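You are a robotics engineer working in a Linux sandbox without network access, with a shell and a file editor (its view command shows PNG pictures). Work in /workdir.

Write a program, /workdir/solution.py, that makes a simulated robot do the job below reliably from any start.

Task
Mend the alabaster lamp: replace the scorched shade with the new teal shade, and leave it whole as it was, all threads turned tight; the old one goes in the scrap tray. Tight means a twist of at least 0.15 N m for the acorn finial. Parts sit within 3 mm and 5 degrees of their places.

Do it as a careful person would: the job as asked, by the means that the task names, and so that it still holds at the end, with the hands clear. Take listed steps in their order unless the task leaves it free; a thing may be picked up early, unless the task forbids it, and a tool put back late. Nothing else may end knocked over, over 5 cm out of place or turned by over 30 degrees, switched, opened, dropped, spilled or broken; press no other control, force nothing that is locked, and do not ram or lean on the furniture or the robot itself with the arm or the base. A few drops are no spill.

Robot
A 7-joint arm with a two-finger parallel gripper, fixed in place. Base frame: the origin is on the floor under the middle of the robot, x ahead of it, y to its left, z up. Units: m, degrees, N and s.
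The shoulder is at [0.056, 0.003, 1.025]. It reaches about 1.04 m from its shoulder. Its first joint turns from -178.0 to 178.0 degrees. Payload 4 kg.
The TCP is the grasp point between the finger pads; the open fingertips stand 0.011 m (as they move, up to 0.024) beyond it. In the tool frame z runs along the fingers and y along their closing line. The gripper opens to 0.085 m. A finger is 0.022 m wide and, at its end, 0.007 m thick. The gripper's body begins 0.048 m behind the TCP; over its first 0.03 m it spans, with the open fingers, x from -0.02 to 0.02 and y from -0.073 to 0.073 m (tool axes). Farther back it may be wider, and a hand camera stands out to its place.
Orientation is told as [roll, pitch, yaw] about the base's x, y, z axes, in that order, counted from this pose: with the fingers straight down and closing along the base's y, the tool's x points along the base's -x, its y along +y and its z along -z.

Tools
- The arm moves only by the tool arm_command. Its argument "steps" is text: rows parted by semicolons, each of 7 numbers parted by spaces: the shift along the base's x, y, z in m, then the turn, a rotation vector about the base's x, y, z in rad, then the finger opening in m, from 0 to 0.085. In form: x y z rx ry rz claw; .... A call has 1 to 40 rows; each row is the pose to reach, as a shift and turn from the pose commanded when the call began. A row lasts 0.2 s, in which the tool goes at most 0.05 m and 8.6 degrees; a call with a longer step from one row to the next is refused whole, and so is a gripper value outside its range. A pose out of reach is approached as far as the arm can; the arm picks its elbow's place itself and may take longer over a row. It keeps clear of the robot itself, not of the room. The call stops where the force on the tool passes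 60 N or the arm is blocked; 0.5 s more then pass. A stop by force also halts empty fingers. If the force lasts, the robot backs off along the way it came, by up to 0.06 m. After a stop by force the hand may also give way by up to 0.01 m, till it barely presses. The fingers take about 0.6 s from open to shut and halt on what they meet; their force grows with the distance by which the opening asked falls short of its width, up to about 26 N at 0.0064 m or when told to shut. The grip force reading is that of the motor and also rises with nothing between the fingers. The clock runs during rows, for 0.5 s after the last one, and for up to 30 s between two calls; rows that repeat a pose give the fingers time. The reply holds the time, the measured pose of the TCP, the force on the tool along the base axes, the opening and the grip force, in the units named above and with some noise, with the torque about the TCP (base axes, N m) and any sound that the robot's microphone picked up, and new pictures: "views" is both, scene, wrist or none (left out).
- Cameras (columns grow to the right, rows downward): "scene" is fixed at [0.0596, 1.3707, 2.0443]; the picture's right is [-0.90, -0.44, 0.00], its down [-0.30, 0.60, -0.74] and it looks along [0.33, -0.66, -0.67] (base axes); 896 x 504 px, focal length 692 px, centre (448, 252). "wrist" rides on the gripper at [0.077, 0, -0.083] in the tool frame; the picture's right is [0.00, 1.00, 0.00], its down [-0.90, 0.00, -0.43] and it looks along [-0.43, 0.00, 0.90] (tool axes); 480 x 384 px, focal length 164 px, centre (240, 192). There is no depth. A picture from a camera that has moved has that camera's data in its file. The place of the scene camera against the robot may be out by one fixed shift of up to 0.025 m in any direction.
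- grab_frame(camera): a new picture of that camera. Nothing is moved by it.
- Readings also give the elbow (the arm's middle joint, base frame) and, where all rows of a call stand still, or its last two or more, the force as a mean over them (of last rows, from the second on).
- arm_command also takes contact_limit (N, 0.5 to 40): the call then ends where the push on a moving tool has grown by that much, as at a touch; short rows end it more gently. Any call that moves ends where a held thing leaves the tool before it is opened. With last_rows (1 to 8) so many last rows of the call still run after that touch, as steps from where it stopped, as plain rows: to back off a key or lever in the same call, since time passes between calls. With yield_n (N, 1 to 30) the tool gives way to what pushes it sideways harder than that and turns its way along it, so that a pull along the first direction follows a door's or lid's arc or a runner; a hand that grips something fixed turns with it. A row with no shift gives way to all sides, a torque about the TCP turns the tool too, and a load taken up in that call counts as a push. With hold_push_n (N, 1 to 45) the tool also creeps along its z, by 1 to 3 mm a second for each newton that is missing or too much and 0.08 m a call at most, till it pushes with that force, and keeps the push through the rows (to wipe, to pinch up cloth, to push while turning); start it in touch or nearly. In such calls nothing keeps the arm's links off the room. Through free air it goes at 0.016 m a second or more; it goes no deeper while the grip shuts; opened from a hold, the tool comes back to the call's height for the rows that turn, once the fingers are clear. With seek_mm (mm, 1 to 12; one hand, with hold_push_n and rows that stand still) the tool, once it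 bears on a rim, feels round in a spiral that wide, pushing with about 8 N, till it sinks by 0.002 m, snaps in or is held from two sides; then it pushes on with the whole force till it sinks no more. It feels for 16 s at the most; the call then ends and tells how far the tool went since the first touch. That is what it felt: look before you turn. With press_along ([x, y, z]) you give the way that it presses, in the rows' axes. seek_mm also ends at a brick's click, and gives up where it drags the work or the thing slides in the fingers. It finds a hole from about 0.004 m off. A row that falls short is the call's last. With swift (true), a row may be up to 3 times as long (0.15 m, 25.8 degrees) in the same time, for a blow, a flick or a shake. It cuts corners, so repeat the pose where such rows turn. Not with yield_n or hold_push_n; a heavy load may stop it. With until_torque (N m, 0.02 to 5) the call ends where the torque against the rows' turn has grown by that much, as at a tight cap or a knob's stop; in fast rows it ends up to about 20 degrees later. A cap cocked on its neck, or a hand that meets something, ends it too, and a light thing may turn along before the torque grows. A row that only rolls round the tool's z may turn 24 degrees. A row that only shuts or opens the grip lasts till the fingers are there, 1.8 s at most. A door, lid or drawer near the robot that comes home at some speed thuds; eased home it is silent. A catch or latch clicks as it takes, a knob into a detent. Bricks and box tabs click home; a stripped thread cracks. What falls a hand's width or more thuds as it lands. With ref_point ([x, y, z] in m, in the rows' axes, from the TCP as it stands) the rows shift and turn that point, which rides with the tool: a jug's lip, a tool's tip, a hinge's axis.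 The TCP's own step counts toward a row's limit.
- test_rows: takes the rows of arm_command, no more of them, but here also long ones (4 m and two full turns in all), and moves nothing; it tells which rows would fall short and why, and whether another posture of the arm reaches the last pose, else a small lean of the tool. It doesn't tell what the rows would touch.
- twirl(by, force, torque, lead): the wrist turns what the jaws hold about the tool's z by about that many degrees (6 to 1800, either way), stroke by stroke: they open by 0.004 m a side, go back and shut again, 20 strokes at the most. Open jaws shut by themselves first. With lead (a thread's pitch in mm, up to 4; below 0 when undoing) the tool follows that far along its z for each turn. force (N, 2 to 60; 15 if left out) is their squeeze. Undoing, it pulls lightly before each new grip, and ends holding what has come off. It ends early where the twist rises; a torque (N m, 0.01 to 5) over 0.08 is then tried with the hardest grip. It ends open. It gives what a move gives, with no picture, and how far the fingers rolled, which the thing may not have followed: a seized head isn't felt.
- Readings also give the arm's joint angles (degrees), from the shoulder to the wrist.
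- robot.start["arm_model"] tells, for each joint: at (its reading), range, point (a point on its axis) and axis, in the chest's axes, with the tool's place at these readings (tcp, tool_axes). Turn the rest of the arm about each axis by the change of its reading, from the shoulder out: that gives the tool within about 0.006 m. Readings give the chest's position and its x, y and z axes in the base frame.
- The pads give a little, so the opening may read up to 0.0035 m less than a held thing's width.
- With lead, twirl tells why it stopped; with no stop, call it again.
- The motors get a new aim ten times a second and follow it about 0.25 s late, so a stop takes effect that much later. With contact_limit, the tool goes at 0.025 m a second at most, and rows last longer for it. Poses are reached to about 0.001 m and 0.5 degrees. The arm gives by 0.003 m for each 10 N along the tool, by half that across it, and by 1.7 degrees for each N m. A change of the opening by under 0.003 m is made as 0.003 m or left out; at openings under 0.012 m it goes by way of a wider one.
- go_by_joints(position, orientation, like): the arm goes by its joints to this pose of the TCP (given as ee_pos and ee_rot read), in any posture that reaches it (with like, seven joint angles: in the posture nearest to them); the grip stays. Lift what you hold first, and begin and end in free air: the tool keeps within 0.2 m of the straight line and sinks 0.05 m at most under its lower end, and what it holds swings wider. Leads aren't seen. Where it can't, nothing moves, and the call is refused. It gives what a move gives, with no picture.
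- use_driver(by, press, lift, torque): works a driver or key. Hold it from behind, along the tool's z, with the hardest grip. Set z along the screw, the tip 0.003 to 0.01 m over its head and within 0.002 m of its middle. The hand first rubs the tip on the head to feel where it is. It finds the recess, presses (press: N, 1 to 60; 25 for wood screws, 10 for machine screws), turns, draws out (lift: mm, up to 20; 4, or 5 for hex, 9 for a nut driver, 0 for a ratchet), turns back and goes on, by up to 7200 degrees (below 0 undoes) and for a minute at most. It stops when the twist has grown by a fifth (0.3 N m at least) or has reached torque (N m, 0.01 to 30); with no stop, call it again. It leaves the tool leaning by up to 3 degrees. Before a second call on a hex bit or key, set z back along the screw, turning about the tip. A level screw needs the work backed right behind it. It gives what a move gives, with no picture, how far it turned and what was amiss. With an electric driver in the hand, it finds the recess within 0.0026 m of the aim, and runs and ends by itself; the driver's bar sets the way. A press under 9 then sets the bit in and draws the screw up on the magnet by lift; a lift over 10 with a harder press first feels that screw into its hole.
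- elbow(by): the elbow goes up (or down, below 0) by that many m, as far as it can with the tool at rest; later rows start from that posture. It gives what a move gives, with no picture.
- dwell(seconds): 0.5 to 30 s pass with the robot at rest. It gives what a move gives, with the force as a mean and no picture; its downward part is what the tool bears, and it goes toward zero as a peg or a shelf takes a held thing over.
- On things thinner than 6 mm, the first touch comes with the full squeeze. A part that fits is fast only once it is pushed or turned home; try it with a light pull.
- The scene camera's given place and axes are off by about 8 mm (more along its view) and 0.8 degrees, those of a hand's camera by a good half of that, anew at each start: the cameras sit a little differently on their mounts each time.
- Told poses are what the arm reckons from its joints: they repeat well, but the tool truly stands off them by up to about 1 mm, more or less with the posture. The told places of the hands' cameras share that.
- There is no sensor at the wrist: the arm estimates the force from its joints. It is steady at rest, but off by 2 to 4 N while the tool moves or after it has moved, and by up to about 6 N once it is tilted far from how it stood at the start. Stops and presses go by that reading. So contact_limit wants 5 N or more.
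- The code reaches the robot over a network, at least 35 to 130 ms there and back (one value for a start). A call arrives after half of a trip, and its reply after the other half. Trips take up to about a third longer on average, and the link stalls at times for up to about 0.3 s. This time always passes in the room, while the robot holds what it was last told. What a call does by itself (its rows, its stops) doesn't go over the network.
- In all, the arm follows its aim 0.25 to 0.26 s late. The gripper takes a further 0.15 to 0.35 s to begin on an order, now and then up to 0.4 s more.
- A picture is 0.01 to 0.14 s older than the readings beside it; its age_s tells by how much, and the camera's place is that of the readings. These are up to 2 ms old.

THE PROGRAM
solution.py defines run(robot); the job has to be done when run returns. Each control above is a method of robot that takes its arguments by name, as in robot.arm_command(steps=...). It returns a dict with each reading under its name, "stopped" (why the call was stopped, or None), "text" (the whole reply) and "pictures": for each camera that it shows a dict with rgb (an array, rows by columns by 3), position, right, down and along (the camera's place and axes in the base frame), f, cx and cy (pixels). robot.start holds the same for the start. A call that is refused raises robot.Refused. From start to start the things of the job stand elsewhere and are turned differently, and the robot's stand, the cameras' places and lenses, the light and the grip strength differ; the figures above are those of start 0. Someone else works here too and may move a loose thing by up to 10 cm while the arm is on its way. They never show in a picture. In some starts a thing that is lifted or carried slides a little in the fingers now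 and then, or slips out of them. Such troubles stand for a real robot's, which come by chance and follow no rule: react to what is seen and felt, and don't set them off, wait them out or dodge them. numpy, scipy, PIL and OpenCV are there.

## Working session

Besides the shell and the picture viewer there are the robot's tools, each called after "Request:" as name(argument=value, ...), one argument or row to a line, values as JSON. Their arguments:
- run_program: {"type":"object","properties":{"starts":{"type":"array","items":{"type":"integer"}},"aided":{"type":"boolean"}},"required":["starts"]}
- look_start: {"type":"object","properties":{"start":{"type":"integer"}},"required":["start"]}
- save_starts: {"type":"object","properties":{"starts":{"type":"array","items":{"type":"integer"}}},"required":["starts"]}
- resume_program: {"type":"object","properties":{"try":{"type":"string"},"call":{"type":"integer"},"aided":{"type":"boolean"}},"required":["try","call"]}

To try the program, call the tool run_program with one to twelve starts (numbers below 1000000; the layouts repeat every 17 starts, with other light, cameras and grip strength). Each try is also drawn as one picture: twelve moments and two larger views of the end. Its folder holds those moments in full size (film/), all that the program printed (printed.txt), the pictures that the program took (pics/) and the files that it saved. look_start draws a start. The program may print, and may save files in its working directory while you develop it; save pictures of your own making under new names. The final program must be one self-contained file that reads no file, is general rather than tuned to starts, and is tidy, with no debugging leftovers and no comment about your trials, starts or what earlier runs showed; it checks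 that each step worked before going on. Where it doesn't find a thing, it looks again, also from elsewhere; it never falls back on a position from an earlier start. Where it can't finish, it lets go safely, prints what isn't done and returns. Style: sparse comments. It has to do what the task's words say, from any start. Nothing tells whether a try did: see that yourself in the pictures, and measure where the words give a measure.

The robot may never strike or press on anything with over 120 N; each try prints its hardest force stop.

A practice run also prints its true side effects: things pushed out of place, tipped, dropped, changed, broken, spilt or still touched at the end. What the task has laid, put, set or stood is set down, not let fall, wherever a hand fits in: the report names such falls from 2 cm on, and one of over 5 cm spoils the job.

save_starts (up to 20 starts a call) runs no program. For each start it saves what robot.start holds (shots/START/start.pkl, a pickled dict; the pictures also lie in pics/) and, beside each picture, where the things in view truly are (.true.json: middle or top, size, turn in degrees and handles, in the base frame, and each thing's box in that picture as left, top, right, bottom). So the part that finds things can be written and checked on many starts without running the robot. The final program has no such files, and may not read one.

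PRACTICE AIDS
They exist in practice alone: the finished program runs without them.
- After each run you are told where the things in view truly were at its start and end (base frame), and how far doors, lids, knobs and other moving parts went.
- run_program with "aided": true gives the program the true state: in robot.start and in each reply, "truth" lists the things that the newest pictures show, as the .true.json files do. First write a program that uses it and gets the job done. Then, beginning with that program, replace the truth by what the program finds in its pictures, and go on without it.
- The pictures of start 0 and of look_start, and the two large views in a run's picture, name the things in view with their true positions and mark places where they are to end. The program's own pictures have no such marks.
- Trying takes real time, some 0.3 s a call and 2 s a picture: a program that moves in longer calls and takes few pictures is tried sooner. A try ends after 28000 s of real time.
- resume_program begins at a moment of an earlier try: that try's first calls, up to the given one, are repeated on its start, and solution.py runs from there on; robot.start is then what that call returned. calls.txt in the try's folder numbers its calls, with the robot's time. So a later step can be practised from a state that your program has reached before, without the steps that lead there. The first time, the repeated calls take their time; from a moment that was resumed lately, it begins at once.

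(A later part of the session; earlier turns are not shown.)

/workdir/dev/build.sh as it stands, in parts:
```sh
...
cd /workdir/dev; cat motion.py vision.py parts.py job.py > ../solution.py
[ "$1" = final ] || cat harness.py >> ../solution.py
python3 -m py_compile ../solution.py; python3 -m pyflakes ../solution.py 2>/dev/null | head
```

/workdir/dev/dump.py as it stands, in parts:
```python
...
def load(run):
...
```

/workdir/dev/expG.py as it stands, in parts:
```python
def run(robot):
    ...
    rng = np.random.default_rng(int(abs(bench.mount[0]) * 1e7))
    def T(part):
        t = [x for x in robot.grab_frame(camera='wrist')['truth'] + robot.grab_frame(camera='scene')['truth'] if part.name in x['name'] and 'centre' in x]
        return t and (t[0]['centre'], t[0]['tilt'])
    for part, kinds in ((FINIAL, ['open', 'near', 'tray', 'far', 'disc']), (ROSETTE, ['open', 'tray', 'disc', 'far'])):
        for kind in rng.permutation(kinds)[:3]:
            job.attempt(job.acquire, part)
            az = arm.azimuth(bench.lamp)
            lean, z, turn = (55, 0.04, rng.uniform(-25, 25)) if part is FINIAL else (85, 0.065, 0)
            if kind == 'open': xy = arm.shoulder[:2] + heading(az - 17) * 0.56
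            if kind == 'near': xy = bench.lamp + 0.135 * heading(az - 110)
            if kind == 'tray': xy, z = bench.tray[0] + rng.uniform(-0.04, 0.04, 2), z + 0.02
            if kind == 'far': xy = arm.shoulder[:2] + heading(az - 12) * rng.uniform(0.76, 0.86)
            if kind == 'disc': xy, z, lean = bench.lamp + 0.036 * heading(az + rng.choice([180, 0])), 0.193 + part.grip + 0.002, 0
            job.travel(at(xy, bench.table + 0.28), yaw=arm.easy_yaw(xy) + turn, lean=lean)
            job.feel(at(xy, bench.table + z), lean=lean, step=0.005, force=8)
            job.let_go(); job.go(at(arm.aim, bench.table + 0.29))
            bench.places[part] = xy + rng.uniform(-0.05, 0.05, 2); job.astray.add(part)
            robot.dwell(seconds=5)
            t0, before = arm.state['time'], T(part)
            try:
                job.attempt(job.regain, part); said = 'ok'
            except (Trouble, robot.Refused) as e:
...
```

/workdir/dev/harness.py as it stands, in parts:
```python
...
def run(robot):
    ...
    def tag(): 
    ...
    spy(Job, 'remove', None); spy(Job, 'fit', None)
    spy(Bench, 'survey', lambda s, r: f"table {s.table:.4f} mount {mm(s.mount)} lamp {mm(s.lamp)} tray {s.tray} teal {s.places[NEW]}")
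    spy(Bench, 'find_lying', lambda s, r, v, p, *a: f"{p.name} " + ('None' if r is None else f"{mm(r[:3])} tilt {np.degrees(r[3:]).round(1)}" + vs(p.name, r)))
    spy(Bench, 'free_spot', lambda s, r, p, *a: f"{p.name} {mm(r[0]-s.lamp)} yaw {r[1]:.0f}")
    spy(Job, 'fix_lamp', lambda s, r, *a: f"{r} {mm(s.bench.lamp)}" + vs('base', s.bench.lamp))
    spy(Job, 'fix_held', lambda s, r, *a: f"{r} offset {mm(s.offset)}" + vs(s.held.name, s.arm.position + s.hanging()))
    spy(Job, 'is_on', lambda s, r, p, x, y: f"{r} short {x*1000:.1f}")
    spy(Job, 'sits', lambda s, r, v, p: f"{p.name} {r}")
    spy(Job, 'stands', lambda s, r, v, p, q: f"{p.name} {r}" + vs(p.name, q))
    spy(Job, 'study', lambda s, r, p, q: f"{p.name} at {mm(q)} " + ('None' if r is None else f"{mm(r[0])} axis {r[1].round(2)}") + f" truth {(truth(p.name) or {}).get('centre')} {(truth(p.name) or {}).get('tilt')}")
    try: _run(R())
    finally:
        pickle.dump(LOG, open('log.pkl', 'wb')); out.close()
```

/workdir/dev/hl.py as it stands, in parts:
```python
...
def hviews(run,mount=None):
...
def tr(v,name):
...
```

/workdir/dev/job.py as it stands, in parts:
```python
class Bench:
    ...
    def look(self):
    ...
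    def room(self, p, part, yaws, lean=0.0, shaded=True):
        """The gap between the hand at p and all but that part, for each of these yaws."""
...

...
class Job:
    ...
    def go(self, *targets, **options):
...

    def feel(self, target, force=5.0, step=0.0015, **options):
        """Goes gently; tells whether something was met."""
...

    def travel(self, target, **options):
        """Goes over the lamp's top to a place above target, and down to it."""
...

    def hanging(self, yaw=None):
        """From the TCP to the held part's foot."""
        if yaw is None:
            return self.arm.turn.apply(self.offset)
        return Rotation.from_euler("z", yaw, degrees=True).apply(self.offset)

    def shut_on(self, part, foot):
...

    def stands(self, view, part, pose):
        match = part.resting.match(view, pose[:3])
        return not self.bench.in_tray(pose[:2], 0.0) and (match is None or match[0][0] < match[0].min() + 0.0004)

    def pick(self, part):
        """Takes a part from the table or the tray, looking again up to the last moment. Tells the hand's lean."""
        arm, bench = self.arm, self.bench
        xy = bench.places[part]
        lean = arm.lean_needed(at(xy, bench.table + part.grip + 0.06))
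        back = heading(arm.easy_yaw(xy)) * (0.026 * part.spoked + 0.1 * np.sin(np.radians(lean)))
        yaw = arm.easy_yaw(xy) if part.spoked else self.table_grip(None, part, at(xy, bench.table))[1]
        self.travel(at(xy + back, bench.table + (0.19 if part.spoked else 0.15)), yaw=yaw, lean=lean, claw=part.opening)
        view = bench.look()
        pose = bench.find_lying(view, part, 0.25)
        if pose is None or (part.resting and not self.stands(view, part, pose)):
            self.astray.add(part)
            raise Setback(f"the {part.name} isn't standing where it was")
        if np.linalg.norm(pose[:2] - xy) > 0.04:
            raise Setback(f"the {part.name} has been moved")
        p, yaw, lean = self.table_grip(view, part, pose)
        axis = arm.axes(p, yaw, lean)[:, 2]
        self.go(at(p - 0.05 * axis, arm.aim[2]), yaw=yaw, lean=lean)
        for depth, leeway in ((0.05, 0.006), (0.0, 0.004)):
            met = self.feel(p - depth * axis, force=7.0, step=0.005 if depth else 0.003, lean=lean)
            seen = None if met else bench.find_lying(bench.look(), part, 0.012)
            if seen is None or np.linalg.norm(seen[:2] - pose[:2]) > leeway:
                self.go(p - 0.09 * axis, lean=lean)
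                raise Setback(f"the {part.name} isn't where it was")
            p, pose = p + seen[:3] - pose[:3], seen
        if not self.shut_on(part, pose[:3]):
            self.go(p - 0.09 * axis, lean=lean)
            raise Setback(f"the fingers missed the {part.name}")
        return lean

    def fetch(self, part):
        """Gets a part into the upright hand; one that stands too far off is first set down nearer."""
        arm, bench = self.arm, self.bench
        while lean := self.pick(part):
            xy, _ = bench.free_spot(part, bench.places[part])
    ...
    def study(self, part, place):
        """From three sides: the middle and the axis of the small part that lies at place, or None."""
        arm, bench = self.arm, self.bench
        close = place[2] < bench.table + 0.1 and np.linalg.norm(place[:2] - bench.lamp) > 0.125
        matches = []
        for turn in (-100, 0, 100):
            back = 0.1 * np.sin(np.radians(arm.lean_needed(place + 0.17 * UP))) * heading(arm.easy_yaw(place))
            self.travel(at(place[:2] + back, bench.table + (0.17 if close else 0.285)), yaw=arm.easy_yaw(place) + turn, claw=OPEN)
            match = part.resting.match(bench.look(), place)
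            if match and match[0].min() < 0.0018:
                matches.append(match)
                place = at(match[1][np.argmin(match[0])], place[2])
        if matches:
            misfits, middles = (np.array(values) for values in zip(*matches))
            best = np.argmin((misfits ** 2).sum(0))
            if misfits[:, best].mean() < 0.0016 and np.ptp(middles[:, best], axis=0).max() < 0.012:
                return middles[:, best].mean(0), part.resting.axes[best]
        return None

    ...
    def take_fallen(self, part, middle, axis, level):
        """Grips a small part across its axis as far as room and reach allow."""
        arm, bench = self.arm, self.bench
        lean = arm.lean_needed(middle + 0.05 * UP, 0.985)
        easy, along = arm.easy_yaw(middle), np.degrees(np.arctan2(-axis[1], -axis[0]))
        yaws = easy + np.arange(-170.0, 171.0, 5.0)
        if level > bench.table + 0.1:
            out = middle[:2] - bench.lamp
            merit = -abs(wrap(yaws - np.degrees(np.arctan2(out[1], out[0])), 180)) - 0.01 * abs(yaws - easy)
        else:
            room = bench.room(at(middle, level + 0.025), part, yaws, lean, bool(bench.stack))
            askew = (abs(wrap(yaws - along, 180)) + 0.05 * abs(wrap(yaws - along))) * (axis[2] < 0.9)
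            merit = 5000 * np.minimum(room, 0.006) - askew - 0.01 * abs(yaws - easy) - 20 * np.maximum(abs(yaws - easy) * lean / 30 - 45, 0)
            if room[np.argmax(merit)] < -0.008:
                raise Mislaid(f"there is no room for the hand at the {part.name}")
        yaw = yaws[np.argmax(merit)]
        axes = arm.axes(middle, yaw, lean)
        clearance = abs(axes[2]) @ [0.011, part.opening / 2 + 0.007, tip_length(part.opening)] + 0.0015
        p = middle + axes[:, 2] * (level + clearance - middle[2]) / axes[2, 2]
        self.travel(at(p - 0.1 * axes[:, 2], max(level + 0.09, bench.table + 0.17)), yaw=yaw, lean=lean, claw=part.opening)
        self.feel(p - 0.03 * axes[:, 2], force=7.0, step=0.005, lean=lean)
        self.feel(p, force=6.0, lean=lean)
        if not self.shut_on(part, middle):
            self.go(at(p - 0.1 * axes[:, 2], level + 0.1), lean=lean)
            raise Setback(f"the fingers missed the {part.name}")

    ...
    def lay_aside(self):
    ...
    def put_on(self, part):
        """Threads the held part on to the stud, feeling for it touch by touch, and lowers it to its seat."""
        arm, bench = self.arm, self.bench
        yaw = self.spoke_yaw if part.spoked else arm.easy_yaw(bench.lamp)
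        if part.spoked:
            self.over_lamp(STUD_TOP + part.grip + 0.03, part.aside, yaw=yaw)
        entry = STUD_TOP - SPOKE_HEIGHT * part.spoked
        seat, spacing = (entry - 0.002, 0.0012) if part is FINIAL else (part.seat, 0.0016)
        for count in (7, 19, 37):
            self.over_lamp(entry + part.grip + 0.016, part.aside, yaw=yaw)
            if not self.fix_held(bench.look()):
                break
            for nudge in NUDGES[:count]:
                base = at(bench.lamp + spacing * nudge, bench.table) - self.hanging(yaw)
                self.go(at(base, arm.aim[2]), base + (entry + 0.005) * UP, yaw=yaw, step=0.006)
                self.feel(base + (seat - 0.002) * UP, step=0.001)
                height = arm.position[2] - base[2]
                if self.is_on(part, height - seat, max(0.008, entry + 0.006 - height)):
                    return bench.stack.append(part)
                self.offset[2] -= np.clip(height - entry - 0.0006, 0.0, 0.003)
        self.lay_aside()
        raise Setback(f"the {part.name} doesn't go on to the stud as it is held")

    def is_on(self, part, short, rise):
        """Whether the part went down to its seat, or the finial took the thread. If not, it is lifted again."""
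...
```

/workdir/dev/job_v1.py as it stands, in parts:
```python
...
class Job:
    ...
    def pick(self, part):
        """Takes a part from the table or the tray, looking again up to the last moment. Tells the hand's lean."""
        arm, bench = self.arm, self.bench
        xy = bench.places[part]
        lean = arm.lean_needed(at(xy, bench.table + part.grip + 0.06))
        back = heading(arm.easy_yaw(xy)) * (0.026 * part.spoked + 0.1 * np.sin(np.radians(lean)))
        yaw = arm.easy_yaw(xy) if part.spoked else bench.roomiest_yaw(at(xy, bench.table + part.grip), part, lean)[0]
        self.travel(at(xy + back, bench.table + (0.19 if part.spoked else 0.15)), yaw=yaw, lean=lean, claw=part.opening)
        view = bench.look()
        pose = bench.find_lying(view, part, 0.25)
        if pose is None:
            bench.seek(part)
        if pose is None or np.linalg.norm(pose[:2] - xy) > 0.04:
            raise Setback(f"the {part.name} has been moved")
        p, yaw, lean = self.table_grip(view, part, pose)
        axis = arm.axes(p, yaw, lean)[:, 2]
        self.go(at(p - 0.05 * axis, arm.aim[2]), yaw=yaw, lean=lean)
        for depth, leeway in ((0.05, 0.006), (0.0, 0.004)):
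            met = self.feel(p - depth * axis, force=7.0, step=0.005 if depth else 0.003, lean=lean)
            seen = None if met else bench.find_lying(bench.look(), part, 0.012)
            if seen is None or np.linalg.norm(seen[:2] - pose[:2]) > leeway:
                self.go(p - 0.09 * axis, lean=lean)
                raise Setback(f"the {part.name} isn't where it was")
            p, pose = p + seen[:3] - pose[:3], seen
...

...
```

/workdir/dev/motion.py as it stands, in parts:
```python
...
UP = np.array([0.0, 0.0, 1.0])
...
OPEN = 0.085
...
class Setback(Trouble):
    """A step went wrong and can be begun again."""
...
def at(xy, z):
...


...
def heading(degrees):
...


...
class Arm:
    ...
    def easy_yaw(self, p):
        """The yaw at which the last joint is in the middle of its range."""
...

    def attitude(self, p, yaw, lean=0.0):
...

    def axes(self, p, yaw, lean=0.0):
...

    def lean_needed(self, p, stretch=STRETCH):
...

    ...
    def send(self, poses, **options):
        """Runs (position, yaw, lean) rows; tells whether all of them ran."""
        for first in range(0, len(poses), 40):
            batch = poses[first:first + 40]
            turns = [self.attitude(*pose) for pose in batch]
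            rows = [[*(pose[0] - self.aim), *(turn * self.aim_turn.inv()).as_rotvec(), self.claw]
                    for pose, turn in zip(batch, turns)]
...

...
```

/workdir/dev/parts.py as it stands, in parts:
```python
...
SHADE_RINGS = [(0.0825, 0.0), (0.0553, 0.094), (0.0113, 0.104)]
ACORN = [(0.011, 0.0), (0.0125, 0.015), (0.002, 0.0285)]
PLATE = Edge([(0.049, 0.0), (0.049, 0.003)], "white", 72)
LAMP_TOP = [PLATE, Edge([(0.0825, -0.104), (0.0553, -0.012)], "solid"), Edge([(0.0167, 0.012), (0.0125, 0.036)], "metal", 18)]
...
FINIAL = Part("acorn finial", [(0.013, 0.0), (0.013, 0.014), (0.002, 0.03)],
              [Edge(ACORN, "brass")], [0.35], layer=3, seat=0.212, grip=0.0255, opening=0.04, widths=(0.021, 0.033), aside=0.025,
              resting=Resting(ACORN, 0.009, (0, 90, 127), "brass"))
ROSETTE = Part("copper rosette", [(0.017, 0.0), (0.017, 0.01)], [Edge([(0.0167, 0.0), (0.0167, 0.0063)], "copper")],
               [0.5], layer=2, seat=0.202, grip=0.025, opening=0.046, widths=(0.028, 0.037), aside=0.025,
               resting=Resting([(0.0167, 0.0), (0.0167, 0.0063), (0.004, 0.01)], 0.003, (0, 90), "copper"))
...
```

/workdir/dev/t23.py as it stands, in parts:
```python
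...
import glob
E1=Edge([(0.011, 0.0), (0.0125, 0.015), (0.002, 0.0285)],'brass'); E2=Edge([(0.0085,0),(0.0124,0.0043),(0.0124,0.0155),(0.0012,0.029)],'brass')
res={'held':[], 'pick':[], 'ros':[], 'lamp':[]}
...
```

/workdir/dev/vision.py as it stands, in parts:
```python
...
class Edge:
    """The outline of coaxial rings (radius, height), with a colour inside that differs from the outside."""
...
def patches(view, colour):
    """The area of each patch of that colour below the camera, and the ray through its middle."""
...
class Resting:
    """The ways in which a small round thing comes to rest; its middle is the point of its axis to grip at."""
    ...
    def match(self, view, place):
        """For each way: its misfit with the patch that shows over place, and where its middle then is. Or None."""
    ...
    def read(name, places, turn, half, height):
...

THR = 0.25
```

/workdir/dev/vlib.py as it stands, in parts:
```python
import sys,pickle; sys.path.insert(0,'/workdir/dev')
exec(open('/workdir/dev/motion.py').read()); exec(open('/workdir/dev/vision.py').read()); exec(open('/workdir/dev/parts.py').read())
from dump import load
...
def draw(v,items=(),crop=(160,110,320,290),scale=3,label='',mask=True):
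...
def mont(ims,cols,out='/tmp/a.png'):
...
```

```bash
cd /workdir/dev; python3 - <<'E'
s=open('vision.py').read()
s=s.replace('\nTHR = 0.25\n','').replace('+ THR','+ 0.2')
open('vision.py','w').write(s)
s=open('parts.py').read()
s=s.replace('ACORN = [(0.011, 0.0), (0.0125, 0.015), (0.002, 0.0285)]\n','').replace('Edge(ACORN,','Edge([(0.011, 0.0), (0.0125, 0.015), (0.002, 0.0285)],').replace('Resting(ACORN,','Resting([(0.0085, 0.0), (0.0124, 0.0043), (0.0124, 0.0155), (0.0012, 0.029)],')
open('parts.py','w').write(s)

s=open('motion.py').read()
old=s[s.index('        for first in range(0, len(poses), 40):'):s.index('            rows = [[')]
s=s.replace(old,'''        askew = (self.attitude(self.aim, self.yaw, self.lean) * self.aim_turn.inv()).as_rotvec()
        count = int(np.ceil(np.linalg.norm(askew) / 0.12)) * (np.linalg.norm(askew) > 0.018)
        all_turns = [Rotation.from_rotvec(askew * (k + 1) / count) * self.aim_turn for k in range(count)]
        all_turns += [self.attitude(*pose) for pose in poses]
        poses = [(self.aim, self.yaw, self.lean)] * count + poses
        for first in range(0, len(poses), 40):
            batch, turns = poses[first:first + 40], all_turns[first:first + 40]
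''')
open('motion.py','w').write(s)

s=open('job.py').read()
def sub(old,new,cnt=1):
    global s
    assert old in s, old
    s=s.replace(old,new,cnt)
def cut(a,b,new):
    global s
    i=s.index(a); j=s.index(b,i); s=s[:i]+new+s[j:]
cut('    def stands(self','    def pick(self','')
sub("if pose is None or (part.resting and not self.stands(view, part, pose)):","if pose is None:")
sub('''                self.go(p - 0.09 * axis, lean=lean)
                raise Setback(f"the {part.name} isn't where it was")
            p, pose = p + seen[:3] - pose[:3], seen
        if not self.shut_on(part, pose[:3]):
            self.go(p - 0.09 * axis, lean=lean)
            raise Setback(f"the fingers missed the {part.name}")
        return lean
''','''                break
            p, pose = p + seen[:3] - pose[:3], seen
        else:
            if self.shut_on(part, pose[:3]):
                return lean
        if part.resting:
            self.astray.add(part)
        self.go(p - 0.09 * axis, lean=lean)
        raise Setback(f"the {part.name} isn't where it was")
''')
sub('''    def hanging(self''','''    def descend(self, target, **options):
        """Like travel, but feels its way down, for places where something unknown may stand."""
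        self.travel(at(target, max(target[2], self.bench.table + 0.285)), **options)
        if self.feel(target, force=8.0, step=0.005, lean=options.get("lean", 0.0)):
            self.go(self.arm.aim + 0.02 * UP, lean=self.arm.lean)

    def hanging(self''')
cut("        close = place[2] <","            match = part.resting.match(bench.look()",'''        matches = []
        for turn in (-95, 95, 175):
            yaw = arm.easy_yaw(place) + turn
            for rise, aside in ((0.07, 0.037), (0.17, 0.06), (0.285, 0.05)):
                p = at(place[:2] - aside * heading(yaw), bench.table + rise)
                p += at(0.1 * np.sin(np.radians(arm.lean_needed(p))) * heading(arm.easy_yaw(p)), 0.0)
                if p[2] > place[2] + 0.05 and bench.room(p, part, [yaw], arm.lean_needed(p), bool(bench.stack))[0] > 0.025:
                    break
            self.descend(p, yaw=yaw, claw=OPEN)
''')
sub("match[0].min() < 0.0018","match[0].min() < 0.0012"); sub("misfits[:, best].mean() < 0.0016","misfits[:, best].mean() < 0.0012")
sub("if room[np.argmax(merit)] < -0.008:","if room[np.argmax(merit)] < -0.02:")
sub('''        self.travel(at(p - 0.1 * axes[:, 2], max(level + 0.09, bench.table + 0.17)), yaw=yaw, lean=lean, claw=part.opening)
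        self.feel(p - 0.03 * axes[:, 2], force=7.0, step=0.005, lean=lean)
''','''        self.descend(p - 0.04 * axes[:, 2], yaw=yaw, lean=lean, claw=part.opening)
''')
sub('''        self.lay_aside()
        raise Setback(f"the {part.name} doesn't go on''','''        self.lay_aside()
        if part.resting:
            self.astray.add(part)
        raise Setback(f"the {part.name} doesn't go on''')
open('job.py','w').write(s)
s=open('harness.py').read()
s=''.join(l for l in s.splitlines(True) if "'stands'" not in l)
open('harness.py','w').write(s)
s=open('expG.py').read()
s=s.replace("else (85, 0.065, 0)","else (72, 0.04, 0)").replace("job.travel(at(xy, bench.table + 0.28), yaw=arm.easy_yaw(xy) + turn, lean=lean)","job.travel(at(xy, bench.table + max(z, 0.14) + 0.02), yaw=arm.easy_yaw(xy) + turn)")
s=s.replace("[:3]:","[:4 if part is FINIAL else 2]:").replace("z + 0.02\n","z + 0.01\n")
open('expG.py','w').write(s)
E
cat motion.py vision.py parts.py job.py expG.py harness.py > ../solution.py; python3 -m pyflakes ../solution.py
```

```text
python3.13: No module named pyflakes
```

Request:
run_program(
  starts=[0,5,12,14],
  aided=true,
)

```text
start 0: the program ran to its end; ended at 424 s after 124 calls; force stops 0; side effects: none; picture: runs/028_start0/film.png
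truly, at the start (base frame, m): new teal shade middle [0.655, 0.508, 0.792], turned 167.0 degrees; diffuser disc middle [0.62, 0.2, 0.936], turned -90.0 degrees; copper rosette middle [0.62, 0.2, 0.947], turned -90.0 degrees; acorn finial middle [0.62, 0.2, 0.967], turned -90.0 degrees; scorched shade middle [0.62, 0.201, 0.878], turned -90.0 degrees; scrap tray top [0.6, -0.12, 0.743], turned -90.0 degrees
truly, at the end (base frame, m): new teal shade middle [0.655, 0.508, 0.792], turned 167.0 degrees; diffuser disc middle [0.62, 0.2, 0.938], turned -89.0 degrees; copper rosette middle [0.652, 0.213, 0.959], turned -93.0 degrees; acorn finial middle [0.656, 0.212, 0.943], turned -44.0 degrees; scorched shade middle [0.619, 0.201, 0.878], turned -90.0 degrees; scrap tray top [0.6, -0.12, 0.743], turned -90.0 degrees; pygmy bulb middle [0.62, 0.2, 0.859], turned -90.0 degrees; alabaster lamp base middle [0.62, 0.2, 0.85], turned -90.0 degrees

start 5: the program crashed; ended at 316 s after 61 calls; force stops 0; side effects: none; picture: runs/028_start5/film.png
truly, at the start (base frame, m): new teal shade middle [0.627, 0.257, 0.792], turned -14.0 degrees; diffuser disc middle [0.57, 0.05, 0.936], turned -90.0 degrees; copper rosette middle [0.57, 0.05, 0.947], turned -90.0 degrees; acorn finial middle [0.57, 0.05, 0.967], turned -90.0 degrees; scorched shade middle [0.57, 0.051, 0.878], turned -90.0 degrees; scrap tray top [0.55, -0.27, 0.743], turned -90.0 degrees; scrap tray middle [0.55, -0.27, 0.755], turned -90.0 degrees
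truly, at the end (base frame, m): new teal shade middle [0.627, 0.257, 0.792], turned -14.0 degrees; diffuser disc middle [0.57, 0.049, 0.936], turned -90.0 degrees; copper rosette middle [0.569, 0.049, 0.947], turned -89.0 degrees; acorn finial middle [0.577, -0.105, 0.755], turned -60.0 degrees; scorched shade middle [0.57, 0.05, 0.878], turned -90.0 degrees; scrap tray top [0.55, -0.27, 0.743], turned -90.0 degrees; pygmy bulb middle [0.57, 0.05, 0.859], turned -90.0 degrees; alabaster lamp base middle [0.57, 0.05, 0.85], turned -90.0 degrees; scrap tray middle [0.55, -0.27, 0.755], turned -90.0 degrees
Traceback (most recent call last):
  File "solution.py", line 1368, in run
    try: _run(R())
         ~~~~^^^^^
  File "solution.py", line 1296, in run
    job.attempt(job.acquire, part)
    ~~~~~~~~~~~^^^^^^^^^^^^^^^^^^^
  File "solution.py", line 1215, in attempt
    return step(*arguments)
  File "solution.py", line 1225, in acquire
    self.unscrew() if part is FINIAL else self.take_off(part)
                                          ~~~~~~~~~~~~~^^^^^^
  File "solution.py", line 1070, in take_off
    view = self.over_lamp(0.275, claw=part.opening)
  File "solution.py", line 1011, in over_lamp
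    self.travel(at(before + shift, bench.table + rise), **options)
    ~~~~~~~~~~~^^^^^^^^^^^^^^^^^^^^^^^^^^^^^^^^^^^^^^^^^^^^^^^^^^^
  File "solution.py", line 773, in travel
    self.go(*way, step=0.02 if self.held else 0.03, **options)
    ~~~~~~~^^^^^^^^^^^^^^^^^^^^^^^^^^^^^^^^^^^^^^^^^^^^^^^^^^^
  File "solution.py", line 755, in go
    arrived = self.arm.move(*targets, **options)
  File "solution.py", line 169, in move
    arrived = self.send(poses[1:], **options)
  File "solution.py", line 127, in send
    self.state = self.robot.arm_command(steps=steps, **options)
                 ~~~~~~~~~~~~~~~~~~~~~~^^^^^^^^^^^^^^^^^^^^^^^^
  File "solution.py", line 1332, in g
    r = f(**k); j = ctx.get('job')
Refused: row 1 steps farther than a row can; nothing moved

start 12: the program ran to its end; ended at 1060 s after 312 calls; force stops 0; side effects: none; picture: runs/028_start12/film.png
truly, at the start (base frame, m): new teal shade middle [0.549, 0.412, 0.792], turned -178.0 degrees; diffuser disc middle [0.57, 0.05, 0.936], turned -90.0 degrees; copper rosette middle [0.57, 0.05, 0.947], turned -90.0 degrees; acorn finial middle [0.57, 0.05, 0.967], turned -90.0 degrees; scorched shade middle [0.57, 0.051, 0.878], turned -90.0 degrees; scrap tray top [0.55, -0.27, 0.743], turned -90.0 degrees; scrap tray middle [0.55, -0.27, 0.755], turned -90.0 degrees
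truly, at the end (base frame, m): new teal shade middle [0.549, 0.412, 0.792], turned -178.0 degrees; diffuser disc middle [0.569, 0.051, 0.936], turned -90.0 degrees; copper rosette middle [0.623, -0.11, 0.756], turned -97.0 degrees; acorn finial middle [0.475, 0.237, 0.753], turned -60.0 degrees; scorched shade middle [0.569, 0.052, 0.878], turned -90.0 degrees; scrap tray top [0.55, -0.27, 0.743], turned -90.0 degrees; pygmy bulb middle [0.57, 0.05, 0.859], turned -90.0 degrees; alabaster lamp base middle [0.57, 0.05, 0.85], turned -90.0 degrees; scrap tray middle [0.55, -0.27, 0.755], turned -90.0 degrees

start 14: the program ran to its end; ended at 785 s after 205 calls; force stops 0; side effects: none; picture: runs/028_start14/film.png
truly, at the start (base frame, m): new teal shade middle [0.574, 0.445, 0.792], turned 77.0 degrees; diffuser disc middle [0.57, 0.15, 0.936], turned -90.0 degrees; copper rosette middle [0.57, 0.15, 0.947], turned -90.0 degrees; acorn finial middle [0.57, 0.15, 0.967], turned -90.0 degrees; scorched shade middle [0.57, 0.151, 0.878], turned -90.0 degrees; scrap tray top [0.55, -0.17, 0.743], turned -90.0 degrees; pygmy bulb middle [0.57, 0.15, 0.859], turned -90.0 degrees
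truly, at the end (base frame, m): new teal shade middle [0.653, 0.398, 0.792], turned 77.0 degrees; diffuser disc middle [0.57, 0.151, 0.936], turned -115.0 degrees; copper rosette middle [0.414, 0.545, 0.756], turned -37.0 degrees; acorn finial middle [0.414, 0.303, 0.751], turned 151.0 degrees; scorched shade middle [0.57, 0.152, 0.878], turned -116.0 degrees; scrap tray top [0.55, -0.17, 0.743], turned -90.0 degrees
```

```bash
cd /workdir/runs; for d in 028_*; do echo $d; cat $d/exp.txt | cut -c1-250; done
```

```text
028_start0
 finial disc ([0.656, 0.211, 0.945], 7) from lamp 0.037 -> ([0.656, 0.211, 0.945], 7) the acorn finial is not to be seen 90 s
rosette disc ([0.652, 0.213, 0.959], 38) from lamp 0.036 -> ([0.652, 0.213, 0.959], 38) the copper rosette is not to be seen 47 s
028_start12
 finial tray ([0.595, -0.313, 0.759], 0) from lamp 0.365 -> ([0.48, 0.24, 0.755], 0) ok 152 s
 finial far ([0.838, -0.104, 0.753], 90) from lamp 0.31 -> ([0.475, 0.237, 0.753], 90) the acorn finial can't be stood upright 514 s
rosette open ([0.623, -0.11, 0.756], 90) from lamp 0.17 -> ([0.623, -0.11, 0.756], 90) row 1 steps farther than a row can; nothing moved 41 s
028_start14
 finial open ([0.613, 0.006, 0.751], 127) from lamp 0.149 -> ([0.414, 0.303, 0.751], 127) row 1 steps farther than a row can; nothing moved 314 s
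rosette far ([0.903, 0.067, 0.756], 90) from lamp 0.344 -> ([0.414, 0.545, 0.756], 90) row 1 steps farther than a row can; nothing moved 146 s
028_start5
 finial near ([0.577, -0.105, 0.755], 0) from lamp 0.155 -> ([0.577, -0.105, 0.755], 0) row 1 steps farther than a row can; nothing moved 40 s
```

```bash
cd /workdir/runs; tail -14 028_start5/trace.txt | cut -c1-200; echo; awk '/take_fallen/{f=1} f' 028_start14/trace.txt | grep -v "pic " | head -34 | cut -c1-190; echo; grep "study:" 028_start12/trace.txt 028_start0/trace.txt| cut -c1-150
```

```text
294 :regain>stand_up>spot>study elbow [0.5676, -0.1397, 1.025] [0.1, -0.1, 73.8] w0.0853 F[-1.7, -0.5, 0.3]   
302 :regain>stand_up>spot>study>feel  [0.5676, -0.1391, 0.8251] [0.2, -0.1, 73.9] w0.0853 F[0.9, -0.1, 1.5]   
304 :regain>stand_up>spot>study>feel  [0.5675, -0.1393, 0.8101] [0.2, -0.1, 73.9] w0.0853 F[-0.3, -0.7, -0.1]   
  pic 10 regain>stand_up>spot>study
310 :regain>stand_up>spot>study  [0.5783, -0.0798, 1.0241] [0.0, 0.0, -146.8] w0.0853 F[-0.9, -1.3, 1.5]   
311 :regain>stand_up>spot>study elbow [0.5783, -0.0799, 1.0243] [0.0, 0.0, -146.9] w0.0853 F[-1.0, -1.1, 1.4]   
312 :regain>stand_up>spot>study>feel  [0.5772, -0.0793, 1.0235] [0.0, 0.0, -146.4] w0.0853 F[-0.8, -1.7, 1.6]   
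  pic 11 regain>stand_up>spot>study
313 :regain>stand_up>spot>study  [0.5772, -0.0792, 1.0234] [0.0, 0.0, -146.4] w0.0853 F[-0.7, -1.9, 1.2]   
314 :regain>stand_up>spot>study elbow [0.5772, -0.0792, 1.0235] [0.0, 0.0, -146.4] w0.0853 F[-0.7, -1.6, 1.4]   
315 :regain>stand_up>spot>study>feel  [0.5765, -0.0783, 1.0235] [0.3, 0.4, -146.0] w0.0853 F[-1.2, -1.1, 1.3]   
  pic 12 
  pic 13 
316 :take_off>over_lamp  [0.5753, -0.0778, 1.0232] [0.4, 0.4, -146.0] w0.046 F[-0.7, -1.3, -0.2]   

331 :regain>stand_up>take_fallen  [0.6166, 0.0022, 1.0252] [0.0, -0.2, 120.5] w0.0404 F[0.8, 1.0, -0.4]   
332 :regain>stand_up>take_fallen elbow [0.6166, 0.0021, 1.0255] [0.0, -0.2, 120.6] w0.0404 F[0.5, 0.9, 0.6]   
341 :regain>stand_up>take_fallen>feel  [0.6162, 0.0023, 0.8284] [0.0, -0.2, 120.6] w0.0404 F[0.8, 0.7, 0.8]   
342 :regain>stand_up>take_fallen>feel  [0.6161, 0.0024, 0.8038] [0.1, -0.2, 120.6] w0.0404 F[0.4, 1.0, 0.7]   
348 :regain>stand_up>take_fallen>feel  [0.6166, 0.0021, 0.764] [0.0, -0.2, 120.6] w0.0404 F[1.7, 0.0, 0.8]   
350 :regain>stand_up>take_fallen>shut_on  [0.6166, 0.0021, 0.764] [0.0, -0.2, 120.6] w0.0276 F[1.7, -0.2, 0.9]   
352 :regain>stand_up  [0.6162, 0.0022, 0.8039] [0.0, -0.2, 120.6] w0.0276 F[1.0, 0.7, -0.9]   
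360 :regain>stand_up  [0.41, 0.3398, 0.8394] [0.0, 0.1, -135.5] w0.0276 F[0.7, 1.6, 0.6]   
362 :regain>stand_up  [0.4101, 0.34, 0.7998] [0.0, 0.1, -135.6] w0.0276 F[0.5, 0.6, -0.2]   
368 :regain>stand_up>feel  [0.4104, 0.3404, 0.7637] [0.0, 0.0, -135.6] w0.0276 F[1.3, 1.1, 1.1] stopped in row 28: the force on the tool changed by as much as was ask  
369 :regain>stand_up>let_go  [0.4105, 0.3405, 0.7637] [0.0, 0.0, -135.6] w0.04 F[1.9, 1.3, 0.9]   
371 :regain>stand_up>let_go  [0.41, 0.3396, 0.824] [0.0, 0.1, -135.6] w0.04 F[0.4, 0.3, -0.3]   
372 :regain>stand_up  [0.4099, 0.3397, 0.9104] [0.0, 0.1, -135.6] w0.04 F[1.0, 1.0, -0.2]   
374 :regain>stand_up>spot  [0.4098, 0.3401, 1.0405] [0.0, 0.3, -135.5] w0.0853 F[0.2, 0.0, -0.4]   
378 :regain>stand_up>spot>study  [0.4284, 0.3086, 1.0243] [0.0, -0.2, 129.3] w0.0853 F[1.6, 1.0, 1.4]   
379 :regain>stand_up>spot>study elbow [0.4284, 0.3086, 1.0245] [0.0, -0.1, 129.4] w0.0853 F[1.6, 1.1, 1.5]   
387 :regain>stand_up>spot>study>feel  [0.4282, 0.3086, 0.8251] [0.0, -0.2, 129.4] w0.0853 F[2.2, 0.7, 1.6]   
388 :regain>stand_up>spot>study>feel  [0.4288, 0.3082, 0.8104] [0.0, -0.1, 129.4] w0.0853 F[1.3, 1.4, 0.5]   
397 :regain>stand_up>spot>study  [0.3808, 0.3607, 1.0248] [0.1, -0.2, -40.9] w0.0853 F[2.3, 1.3, 0.6]   
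398 :regain>stand_up>spot>study elbow [0.3809, 0.3609, 1.025] [0.2, -0.2, -40.9] w0.0853 F[2.1, 1.3, 0.4]   
406 :regain>stand_up>spot>study>feel  [0.3813, 0.3615, 0.8249] [0.1, -0.2, -40.9] w0.0853 F[0.1, 0.6, 0.0]   
407 :regain>stand_up>spot>study>feel  [0.3813, 0.3612, 0.8103] [0.1, -0.2, -40.9] w0.0853 F[1.1, -0.2, 0.8]   
412 :regain>stand_up>spot>study  [0.3788, 0.316, 1.0253] [-0.2, 0.2, 39.4] w0.0853 F[0.6, 0.5, 0.0]   
414 :regain>stand_up>spot>study elbow [0.3787, 0.316, 1.0252] [-0.2, 0.1, 39.4] w0.0853 F[0.7, 0.4, 0.7]   
422 :regain>stand_up>spot>study>feel  [0.3784, 0.3162, 0.8293] [-0.2, 0.2, 39.4] w0.0853 F[1.2, 1.1, -0.1]   
424 :regain>stand_up>spot>study>feel  [0.3787, 0.3152, 0.8093] [-0.2, 0.3, 39.4] w0.0853 F[0.7, 0.4, 1.8]   
    study: acorn finial at [404.9, 336.9, 740.0] [407.5, 337.9, 753.8] axis [-0.  -0.8 -0.6] truth [0.408, 0.335, 0.751] 127
    free_spot: acorn finial [-159.1, 191.3] yaw -136
433 :regain>stand_up>take_fallen  [0.3998, 0.3318, 1.0248] [0.0, -0.1, 178.9] w0.0396 F[0.1, -0.8, 1.0]   
436 :regain>stand_up>take_fallen  [0.4078, 0.3375, 1.0253] [0.0, -0.1, 89.4] w0.0396 F[1.5, 0.7, 1.2]   
438 :regain>stand_up>take_fallen elbow [0.4079, 0.3374, 1.0254] [0.0, -0.1, 89.5] w0.0396 F[1.7, 1.8, 0.9]   
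446 :regain>stand_up>take_fallen>feel  [0.4077, 0.3379, 0.8278] [0.1, -0.1, 89.5] w0.0396 F[0.5, 0.2, 1.1]   
448 :regain>stand_up>take_fallen>feel  [0.4078, 0.338, 0.8033] [0.0, -0.1, 89.5] w0.0396 F[0.6, 0.8, 0.1]   
454 :regain>stand_up>take_fallen>feel  [0.4078, 0.3382, 0.7639] [0.0, -0.1, 89.5] w0.0396 F[0.7, 1.3, 0.9]   

028_start12/trace.txt:    study: acorn finial at [593.3, -311.4, 743.3] [594.8, -311.6, 752.3] axis [0. 0. 1.] truth [0.595, -0.313, 0.759] 0
028_start12/trace.txt:    study: acorn finial at [479.6, 239.0, 739.8] [478.7, 241.3, 748.8] axis [0. 0. 1.] truth [0.48, 0.24, 0.755] 0
028_start12/trace.txt:    study: acorn finial at [841.8, -104.4, 739.8] [843.7, -100.9, 752.2] axis [-0.94 -0.34  0.  ] truth [0.838, -0.104, 0.753] 9
028_start12/trace.txt:    study: acorn finial at [473.3, 238.8, 739.8] [475.5, 242.0, 752.2] axis [-0.87 -0.5   0.  ] truth [0.471, 0.237, 0.753] 90
028_start12/trace.txt:    study: acorn finial at [476.1, 238.6, 739.8] [477.7, 241.6, 752.2] axis [-0.87 -0.5   0.  ] truth [0.474, 0.237, 0.753] 90
028_start12/trace.txt:    study: acorn finial at [478.2, 238.9, 739.8] [478.9, 241.1, 752.2] axis [-0.87 -0.5   0.  ] truth [0.475, 0.237, 0.753] 90
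028_start12/trace.txt:    study: acorn finial at [478.4, 238.9, 739.8] [479.5, 241.6, 752.2] axis [-0.87 -0.5   0.  ] truth [0.476, 0.237, 0.753] 90
028_start12/trace.txt:    study: acorn finial at [477.6, 239.1, 739.8] [479.1, 241.7, 752.2] axis [-0.87 -0.5   0.  ] truth [0.475, 0.237, 0.753] 90
028_start0/trace.txt:    study: acorn finial at [837.1, 294.5, 740.3] None truth [0.656, 0.211, 0.945] 7
028_start0/trace.txt:    study: acorn finial at [644.1, 188.4, 740.3] None truth [0.656, 0.211, 0.945] 7
028_start0/trace.txt:    study: copper rosette at [655.9, 214.3, 933.3] None truth [0.652, 0.213, 0.959] 38
```

```bash
cd /workdir/dev; python3 - <<'E'
from dump import load
L=load('028_start5')
for i in (5,6,7,8,9,10,11,12): print(i,L[i][0][-14:],L[i][1]['joint angles'],L[i][1]['ee_rot'])
print(L[11][1]['text'][-520:])
E
tail -12 ../runs/028_start14/trace.txt | cut -c1-180; grep -n -A12 "^454 " ../runs/028_start14/trace.txt | cut -c1-150
```

```text
5 crew>over_lamp [12.0, 29.1, 11.0, 72.8, -5.2, 78.4, 4.5] [0.2, 0.2, -174.2]
6 : [-44.3, 38.8, -66.4, 76.6, -145.1, -86.1, 169.3] [-0.3, 0.2, -171.7]
7 : [-44.3, 38.8, -66.4, 76.6, -145.1, -86.1, 169.3] [-0.3, 0.2, -171.7]
8 :regain [-6.2, 30.7, -20.8, 70.3, -169.5, -80.9, 172.4] [-0.1, -0.1, -174.1]
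9 >stand_up>spot [-29.0, 23.3, -28.7, 81.3, -168.6, -78.2, 169.9] [0.3, 0.0, 170.0]
10 _up>spot>study [-31.9, 47.8, -28.7, 86.9, -153.5, -52.4, 68.7] [0.2, -0.1, 73.9]
11 _up>spot>study [-37.7, 68.7, -112.0, 68.2, -103.4, -117.3, 175.7] [0.0, 0.0, -146.4]
12 : [-38.0, 68.7, -112.3, 69.1, -103.4, -117.0, 175.6] [0.3, 0.4, -146.0]
 1.0235]
ee_rot: [0.0, 0.0, -146.4]
force: [-0.8, -1.7, 1.6]
moment: [0.14, -0.18, -0.09]
grip_width: 0.0853
finger_force: 0.1
joint angles: [-37.7, 68.7, -112.0, 68.2, -103.4, -117.3, 175.7]
elbow: [0.3599, -0.25, 1.1829]
out of reach, approached as far as the arm can: row 1 (row 1: joint 6, 7 at its end (1 is at the shoulder); short by 0.001 m and 6.0 degrees)
joints allow a turn about the tool's z of: [360.0, 0.0]
chest position: [0.0, -0.0, 1.0247]
chest axes: [[1.0, 0.0, 0.0], [0.0, 1.0, 0.0], [0.0, 0.0, 1.0]]
758 :regain>stand_up>spot>study  [-0.2424, 0.6779, 1.0251] [-14.6, -0.3, -157.8] w0.0853 F[1.3, 0.2, 0.1]   
759 :regain>stand_up>spot>study elbow [-0.2423, 0.6779, 1.0252] [-14.6, -0.3, -157.8] w0.0853 F[0.9, 0.4, -0.6]   
768 :regain>stand_up>spot>study>feel  [-0.2415, 0.6779, 0.8292] [-4.7, -0.1, -157.9] w0.0853 F[0.7, 0.9, -0.3]   
770 :regain>stand_up>spot>study>feel  [-0.2421, 0.6775, 0.8146] [-3.7, 0.1, -157.9] w0.0853 F[0.5, 0.6, -0.3]   
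  pic 35 regain>stand_up>spot>study
775 :regain>stand_up>spot>study  [-0.2611, 0.6684, 1.0258] [-9.2, 12.0, -103.0] w0.0853 F[1.2, -0.5, -1.1]   
776 :regain>stand_up>spot>study elbow [-0.2617, 0.6682, 1.025] [-9.2, 11.9, -103.1] w0.0853 F[1.2, -0.7, -1.5]   
777 :regain>stand_up>spot>study>feel  [-0.2617, 0.6682, 1.0251] [-9.2, 11.9, -103.1] w0.0853 F[1.5, -0.6, -1.5]   
  pic 36 
  pic 37 
778 :withdraw  [-0.2616, 0.6684, 1.0248] [-7.5, 13.0, -94.1] w0.0853 F[0.3, -0.6, -0.6]   
785 :withdraw  [-0.1225, 0.3778, 1.1754] [0.1, -0.5, 32.1] w0.0853 F[-0.2, 1.1, 1.4]   
98:454 :regain>stand_up>take_fallen>feel  [0.4078, 0.3382, 0.7639] [0.0, -0.1, 89.5] w0.0396 F[0.7, 1.3, 0.9]   
99-456 :regain>stand_up>take_fallen>shut_on  [0.4078, 0.3382, 0.7639] [0.0, -0.1, 89.5] w0.0264 F[0.4, 1.4, 0.9]   
100-457 :regain>stand_up  [0.4079, 0.338, 0.804] [0.0, -0.1, 89.5] w0.0264 F[0.8, -0.1, -1.7]   
101-462 :regain>stand_up  [0.4104, 0.3401, 0.8398] [-0.1, 0.1, -135.7] w0.0264 F[1.5, 1.2, -1.5]   
102-464 :regain>stand_up  [0.4103, 0.3401, 0.7994] [-0.1, 36.8, -135.7] w0.0264 F[0.6, -0.5, 0.1]   
103-470 :regain>stand_up>feel  [0.4101, 0.3406, 0.7658] [-0.1, 36.8, -135.7] w0.0264 F[2.3, -1.0, 0.5] stopped in row 26: the force on the tool change
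104-471 :regain>stand_up>let_go  [0.4101, 0.3406, 0.7658] [-0.1, 36.8, -135.7] w0.0404 F[2.3, -1.2, 0.2]   
105-473 :regain>stand_up>let_go  [0.3842, 0.3142, 0.8135] [-0.1, 36.8, -135.7] w0.0404 F[1.2, 0.9, -0.7]   
106-475 :regain>stand_up  [0.384, 0.3147, 0.9104] [-0.2, 0.0, -135.4] w0.0404 F[0.0, 2.0, -1.2]   
107-477 :regain>stand_up>spot  [0.41, 0.3398, 1.0396] [-0.2, 0.1, -135.9] w0.0853 F[1.3, 0.1, -0.9]   
108-  pic 17 regain>stand_up>spot
109-481 :regain>stand_up>spot>study  [0.4348, 0.314, 1.0247] [0.0, -0.2, 129.4] w0.0853 F[0.8, 1.5, -0.1]   
110-490 :regain>stand_up>spot>study>feel  [0.4352, 0.3131, 0.8249] [0.0, -0.2, 129.5] w0.0853 F[1.6, 1.0, 1.0]   
```

```bash
cd /workdir/runs; grep -E "study:|free_spot|stand_up>let_go|shut_on" 028_start14/trace.txt | cut -c1-160
```

```text
250 :unscrew>shut_on  [0.5696, 0.1485, 0.9831] [-0.1, 0.0, 66.3] w0.0264 F[2.5, 0.9, 0.7]   
    study: acorn finial at [614.5, 4.3, 740.0] [616.5, 2.2, 753.8] axis [-0.75  0.27 -0.6 ] truth [0.613, 0.006, 0.751] 127
    free_spot: acorn finial [-159.1, 191.3] yaw -136
350 :regain>stand_up>take_fallen>shut_on  [0.6166, 0.0021, 0.764] [0.0, -0.2, 120.6] w0.0276 F[1.7, -0.2, 0.9]   
369 :regain>stand_up>let_go  [0.4105, 0.3405, 0.7637] [0.0, 0.0, -135.6] w0.04 F[1.9, 1.3, 0.9]   
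371 :regain>stand_up>let_go  [0.41, 0.3396, 0.824] [0.0, 0.1, -135.6] w0.04 F[0.4, 0.3, -0.3]   
    study: acorn finial at [404.9, 336.9, 740.0] [407.5, 337.9, 753.8] axis [-0.  -0.8 -0.6] truth [0.408, 0.335, 0.751] 127
    free_spot: acorn finial [-159.1, 191.3] yaw -136
456 :regain>stand_up>take_fallen>shut_on  [0.4078, 0.3382, 0.7639] [0.0, -0.1, 89.5] w0.0264 F[0.4, 1.4, 0.9]   
471 :regain>stand_up>let_go  [0.4101, 0.3406, 0.7658] [-0.1, 36.8, -135.7] w0.0404 F[2.3, -1.2, 0.2]   
473 :regain>stand_up>let_go  [0.3842, 0.3142, 0.8135] [-0.1, 36.8, -135.7] w0.0404 F[1.2, 0.9, -0.7]   
    study: acorn finial at [411.7, 341.8, 740.0] [412.9, 340.6, 752.4] axis [0.64 0.77 0.  ] truth [0.418, 0.346, 0.753] 86
    free_spot: acorn finial [-159.1, 191.3] yaw -136
553 :regain>stand_up>take_fallen>shut_on  [0.4133, 0.3406, 0.764] [-0.2, 0.0, -130.6] w0.026 F[2.0, 0.3, -0.1]   
562 :regain>stand_up>let_go  [0.4103, 0.3402, 0.8039] [0.4, 55.8, -135.4] w0.0408 F[2.1, -1.2, -0.2]   
563 :regain>stand_up>let_go  [0.4115, 0.3403, 0.804] [0.6, 56.2, -135.2] w0.0408 F[1.8, -1.9, 0.1]   
607 :take_off>shut_on  [0.5695, 0.149, 0.9672] [0.2, 0.2, -163.4] w0.0335 F[1.1, 1.1, 0.3]   
    study: copper rosette at [902.3, 65.9, 740.0] [901.4, 65.3, 756.7] axis [1. 0. 0.] truth [0.903, 0.067, 0.756] 90
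    free_spot: copper rosette [-159.1, 391.0] yaw -123
721 :regain>stand_up>take_fallen>shut_on  [0.8976, 0.0652, 0.7667] [-2.0, 23.6, 179.1] w0.032 F[3.2, 0.3, 1.0]   
744 :regain>stand_up>let_go  [0.4103, 0.5402, 0.7667] [0.3, 23.6, -122.8] w0.0464 F[2.8, -0.5, -0.1]   
746 :regain>stand_up>let_go  [0.3974, 0.5191, 0.8219] [0.3, 23.6, -122.8] w0.0464 F[0.5, -0.8, -0.2]   
```

```bash
cd /workdir/dev; python3 - <<'E'
from hl import *
V=hviews('028_start14')
ims=[]
for i,v in enumerate(V):
    t=tr(v,'rosette')
    if i>24 and 'spot' in v.tag:
        print(i,v.tag[-18:],v.tcp.round(2),t and t['centre'],[(int(a),(v.eye+r*(v.eye[2]-0.75)/-r[2]).round(2)[:2].tolist()) for a,r in patches(v,'copper') if a>4][:5])
        if t and t['centre'][1]>0.4:
            m=ROSETTE.resting.match(v,at(t['centre'],0.74)); print(m and m[0].min())
            ims.append(draw(v,crop=(0,0,480,384),scale=1))
mont(ims[:4],2)
E
```

```text
27 gain>stand_up>spot [0.92 0.02 1.04] [0.903, 0.067, 0.756] [(97, [1.1, 0.33]), (57, [1.02, 0.33]), (25, [0.9, 0.07])]
28 tand_up>spot>study [0.86 0.03 0.81] [0.903, 0.067, 0.756] [(267, [0.91, 0.07])]
29 tand_up>spot>study [0.86 0.09 0.81] [0.903, 0.067, 0.756] [(248, [0.97, 0.26]), (458, [0.91, 0.06])]
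30 tand_up>spot>study [0.84 0.07 0.81] [0.903, 0.067, 0.756] [(561, [0.91, 0.07])]
31 gain>stand_up>spot [0.41 0.54 1.04] [0.414, 0.545, 0.756] [(81, [0.43, 0.8]), (13, [0.41, 0.54]), (7, [0.72, 0.33]), (165, [-0.28, 0.67]), (96, [-0.27, 0.56])]
0.0008334255346297631
32 tand_up>spot>study [-0.24  0.68  0.81] [0.414, 0.545, 0.756] [(133, [-0.41, 0.93])]
None
```

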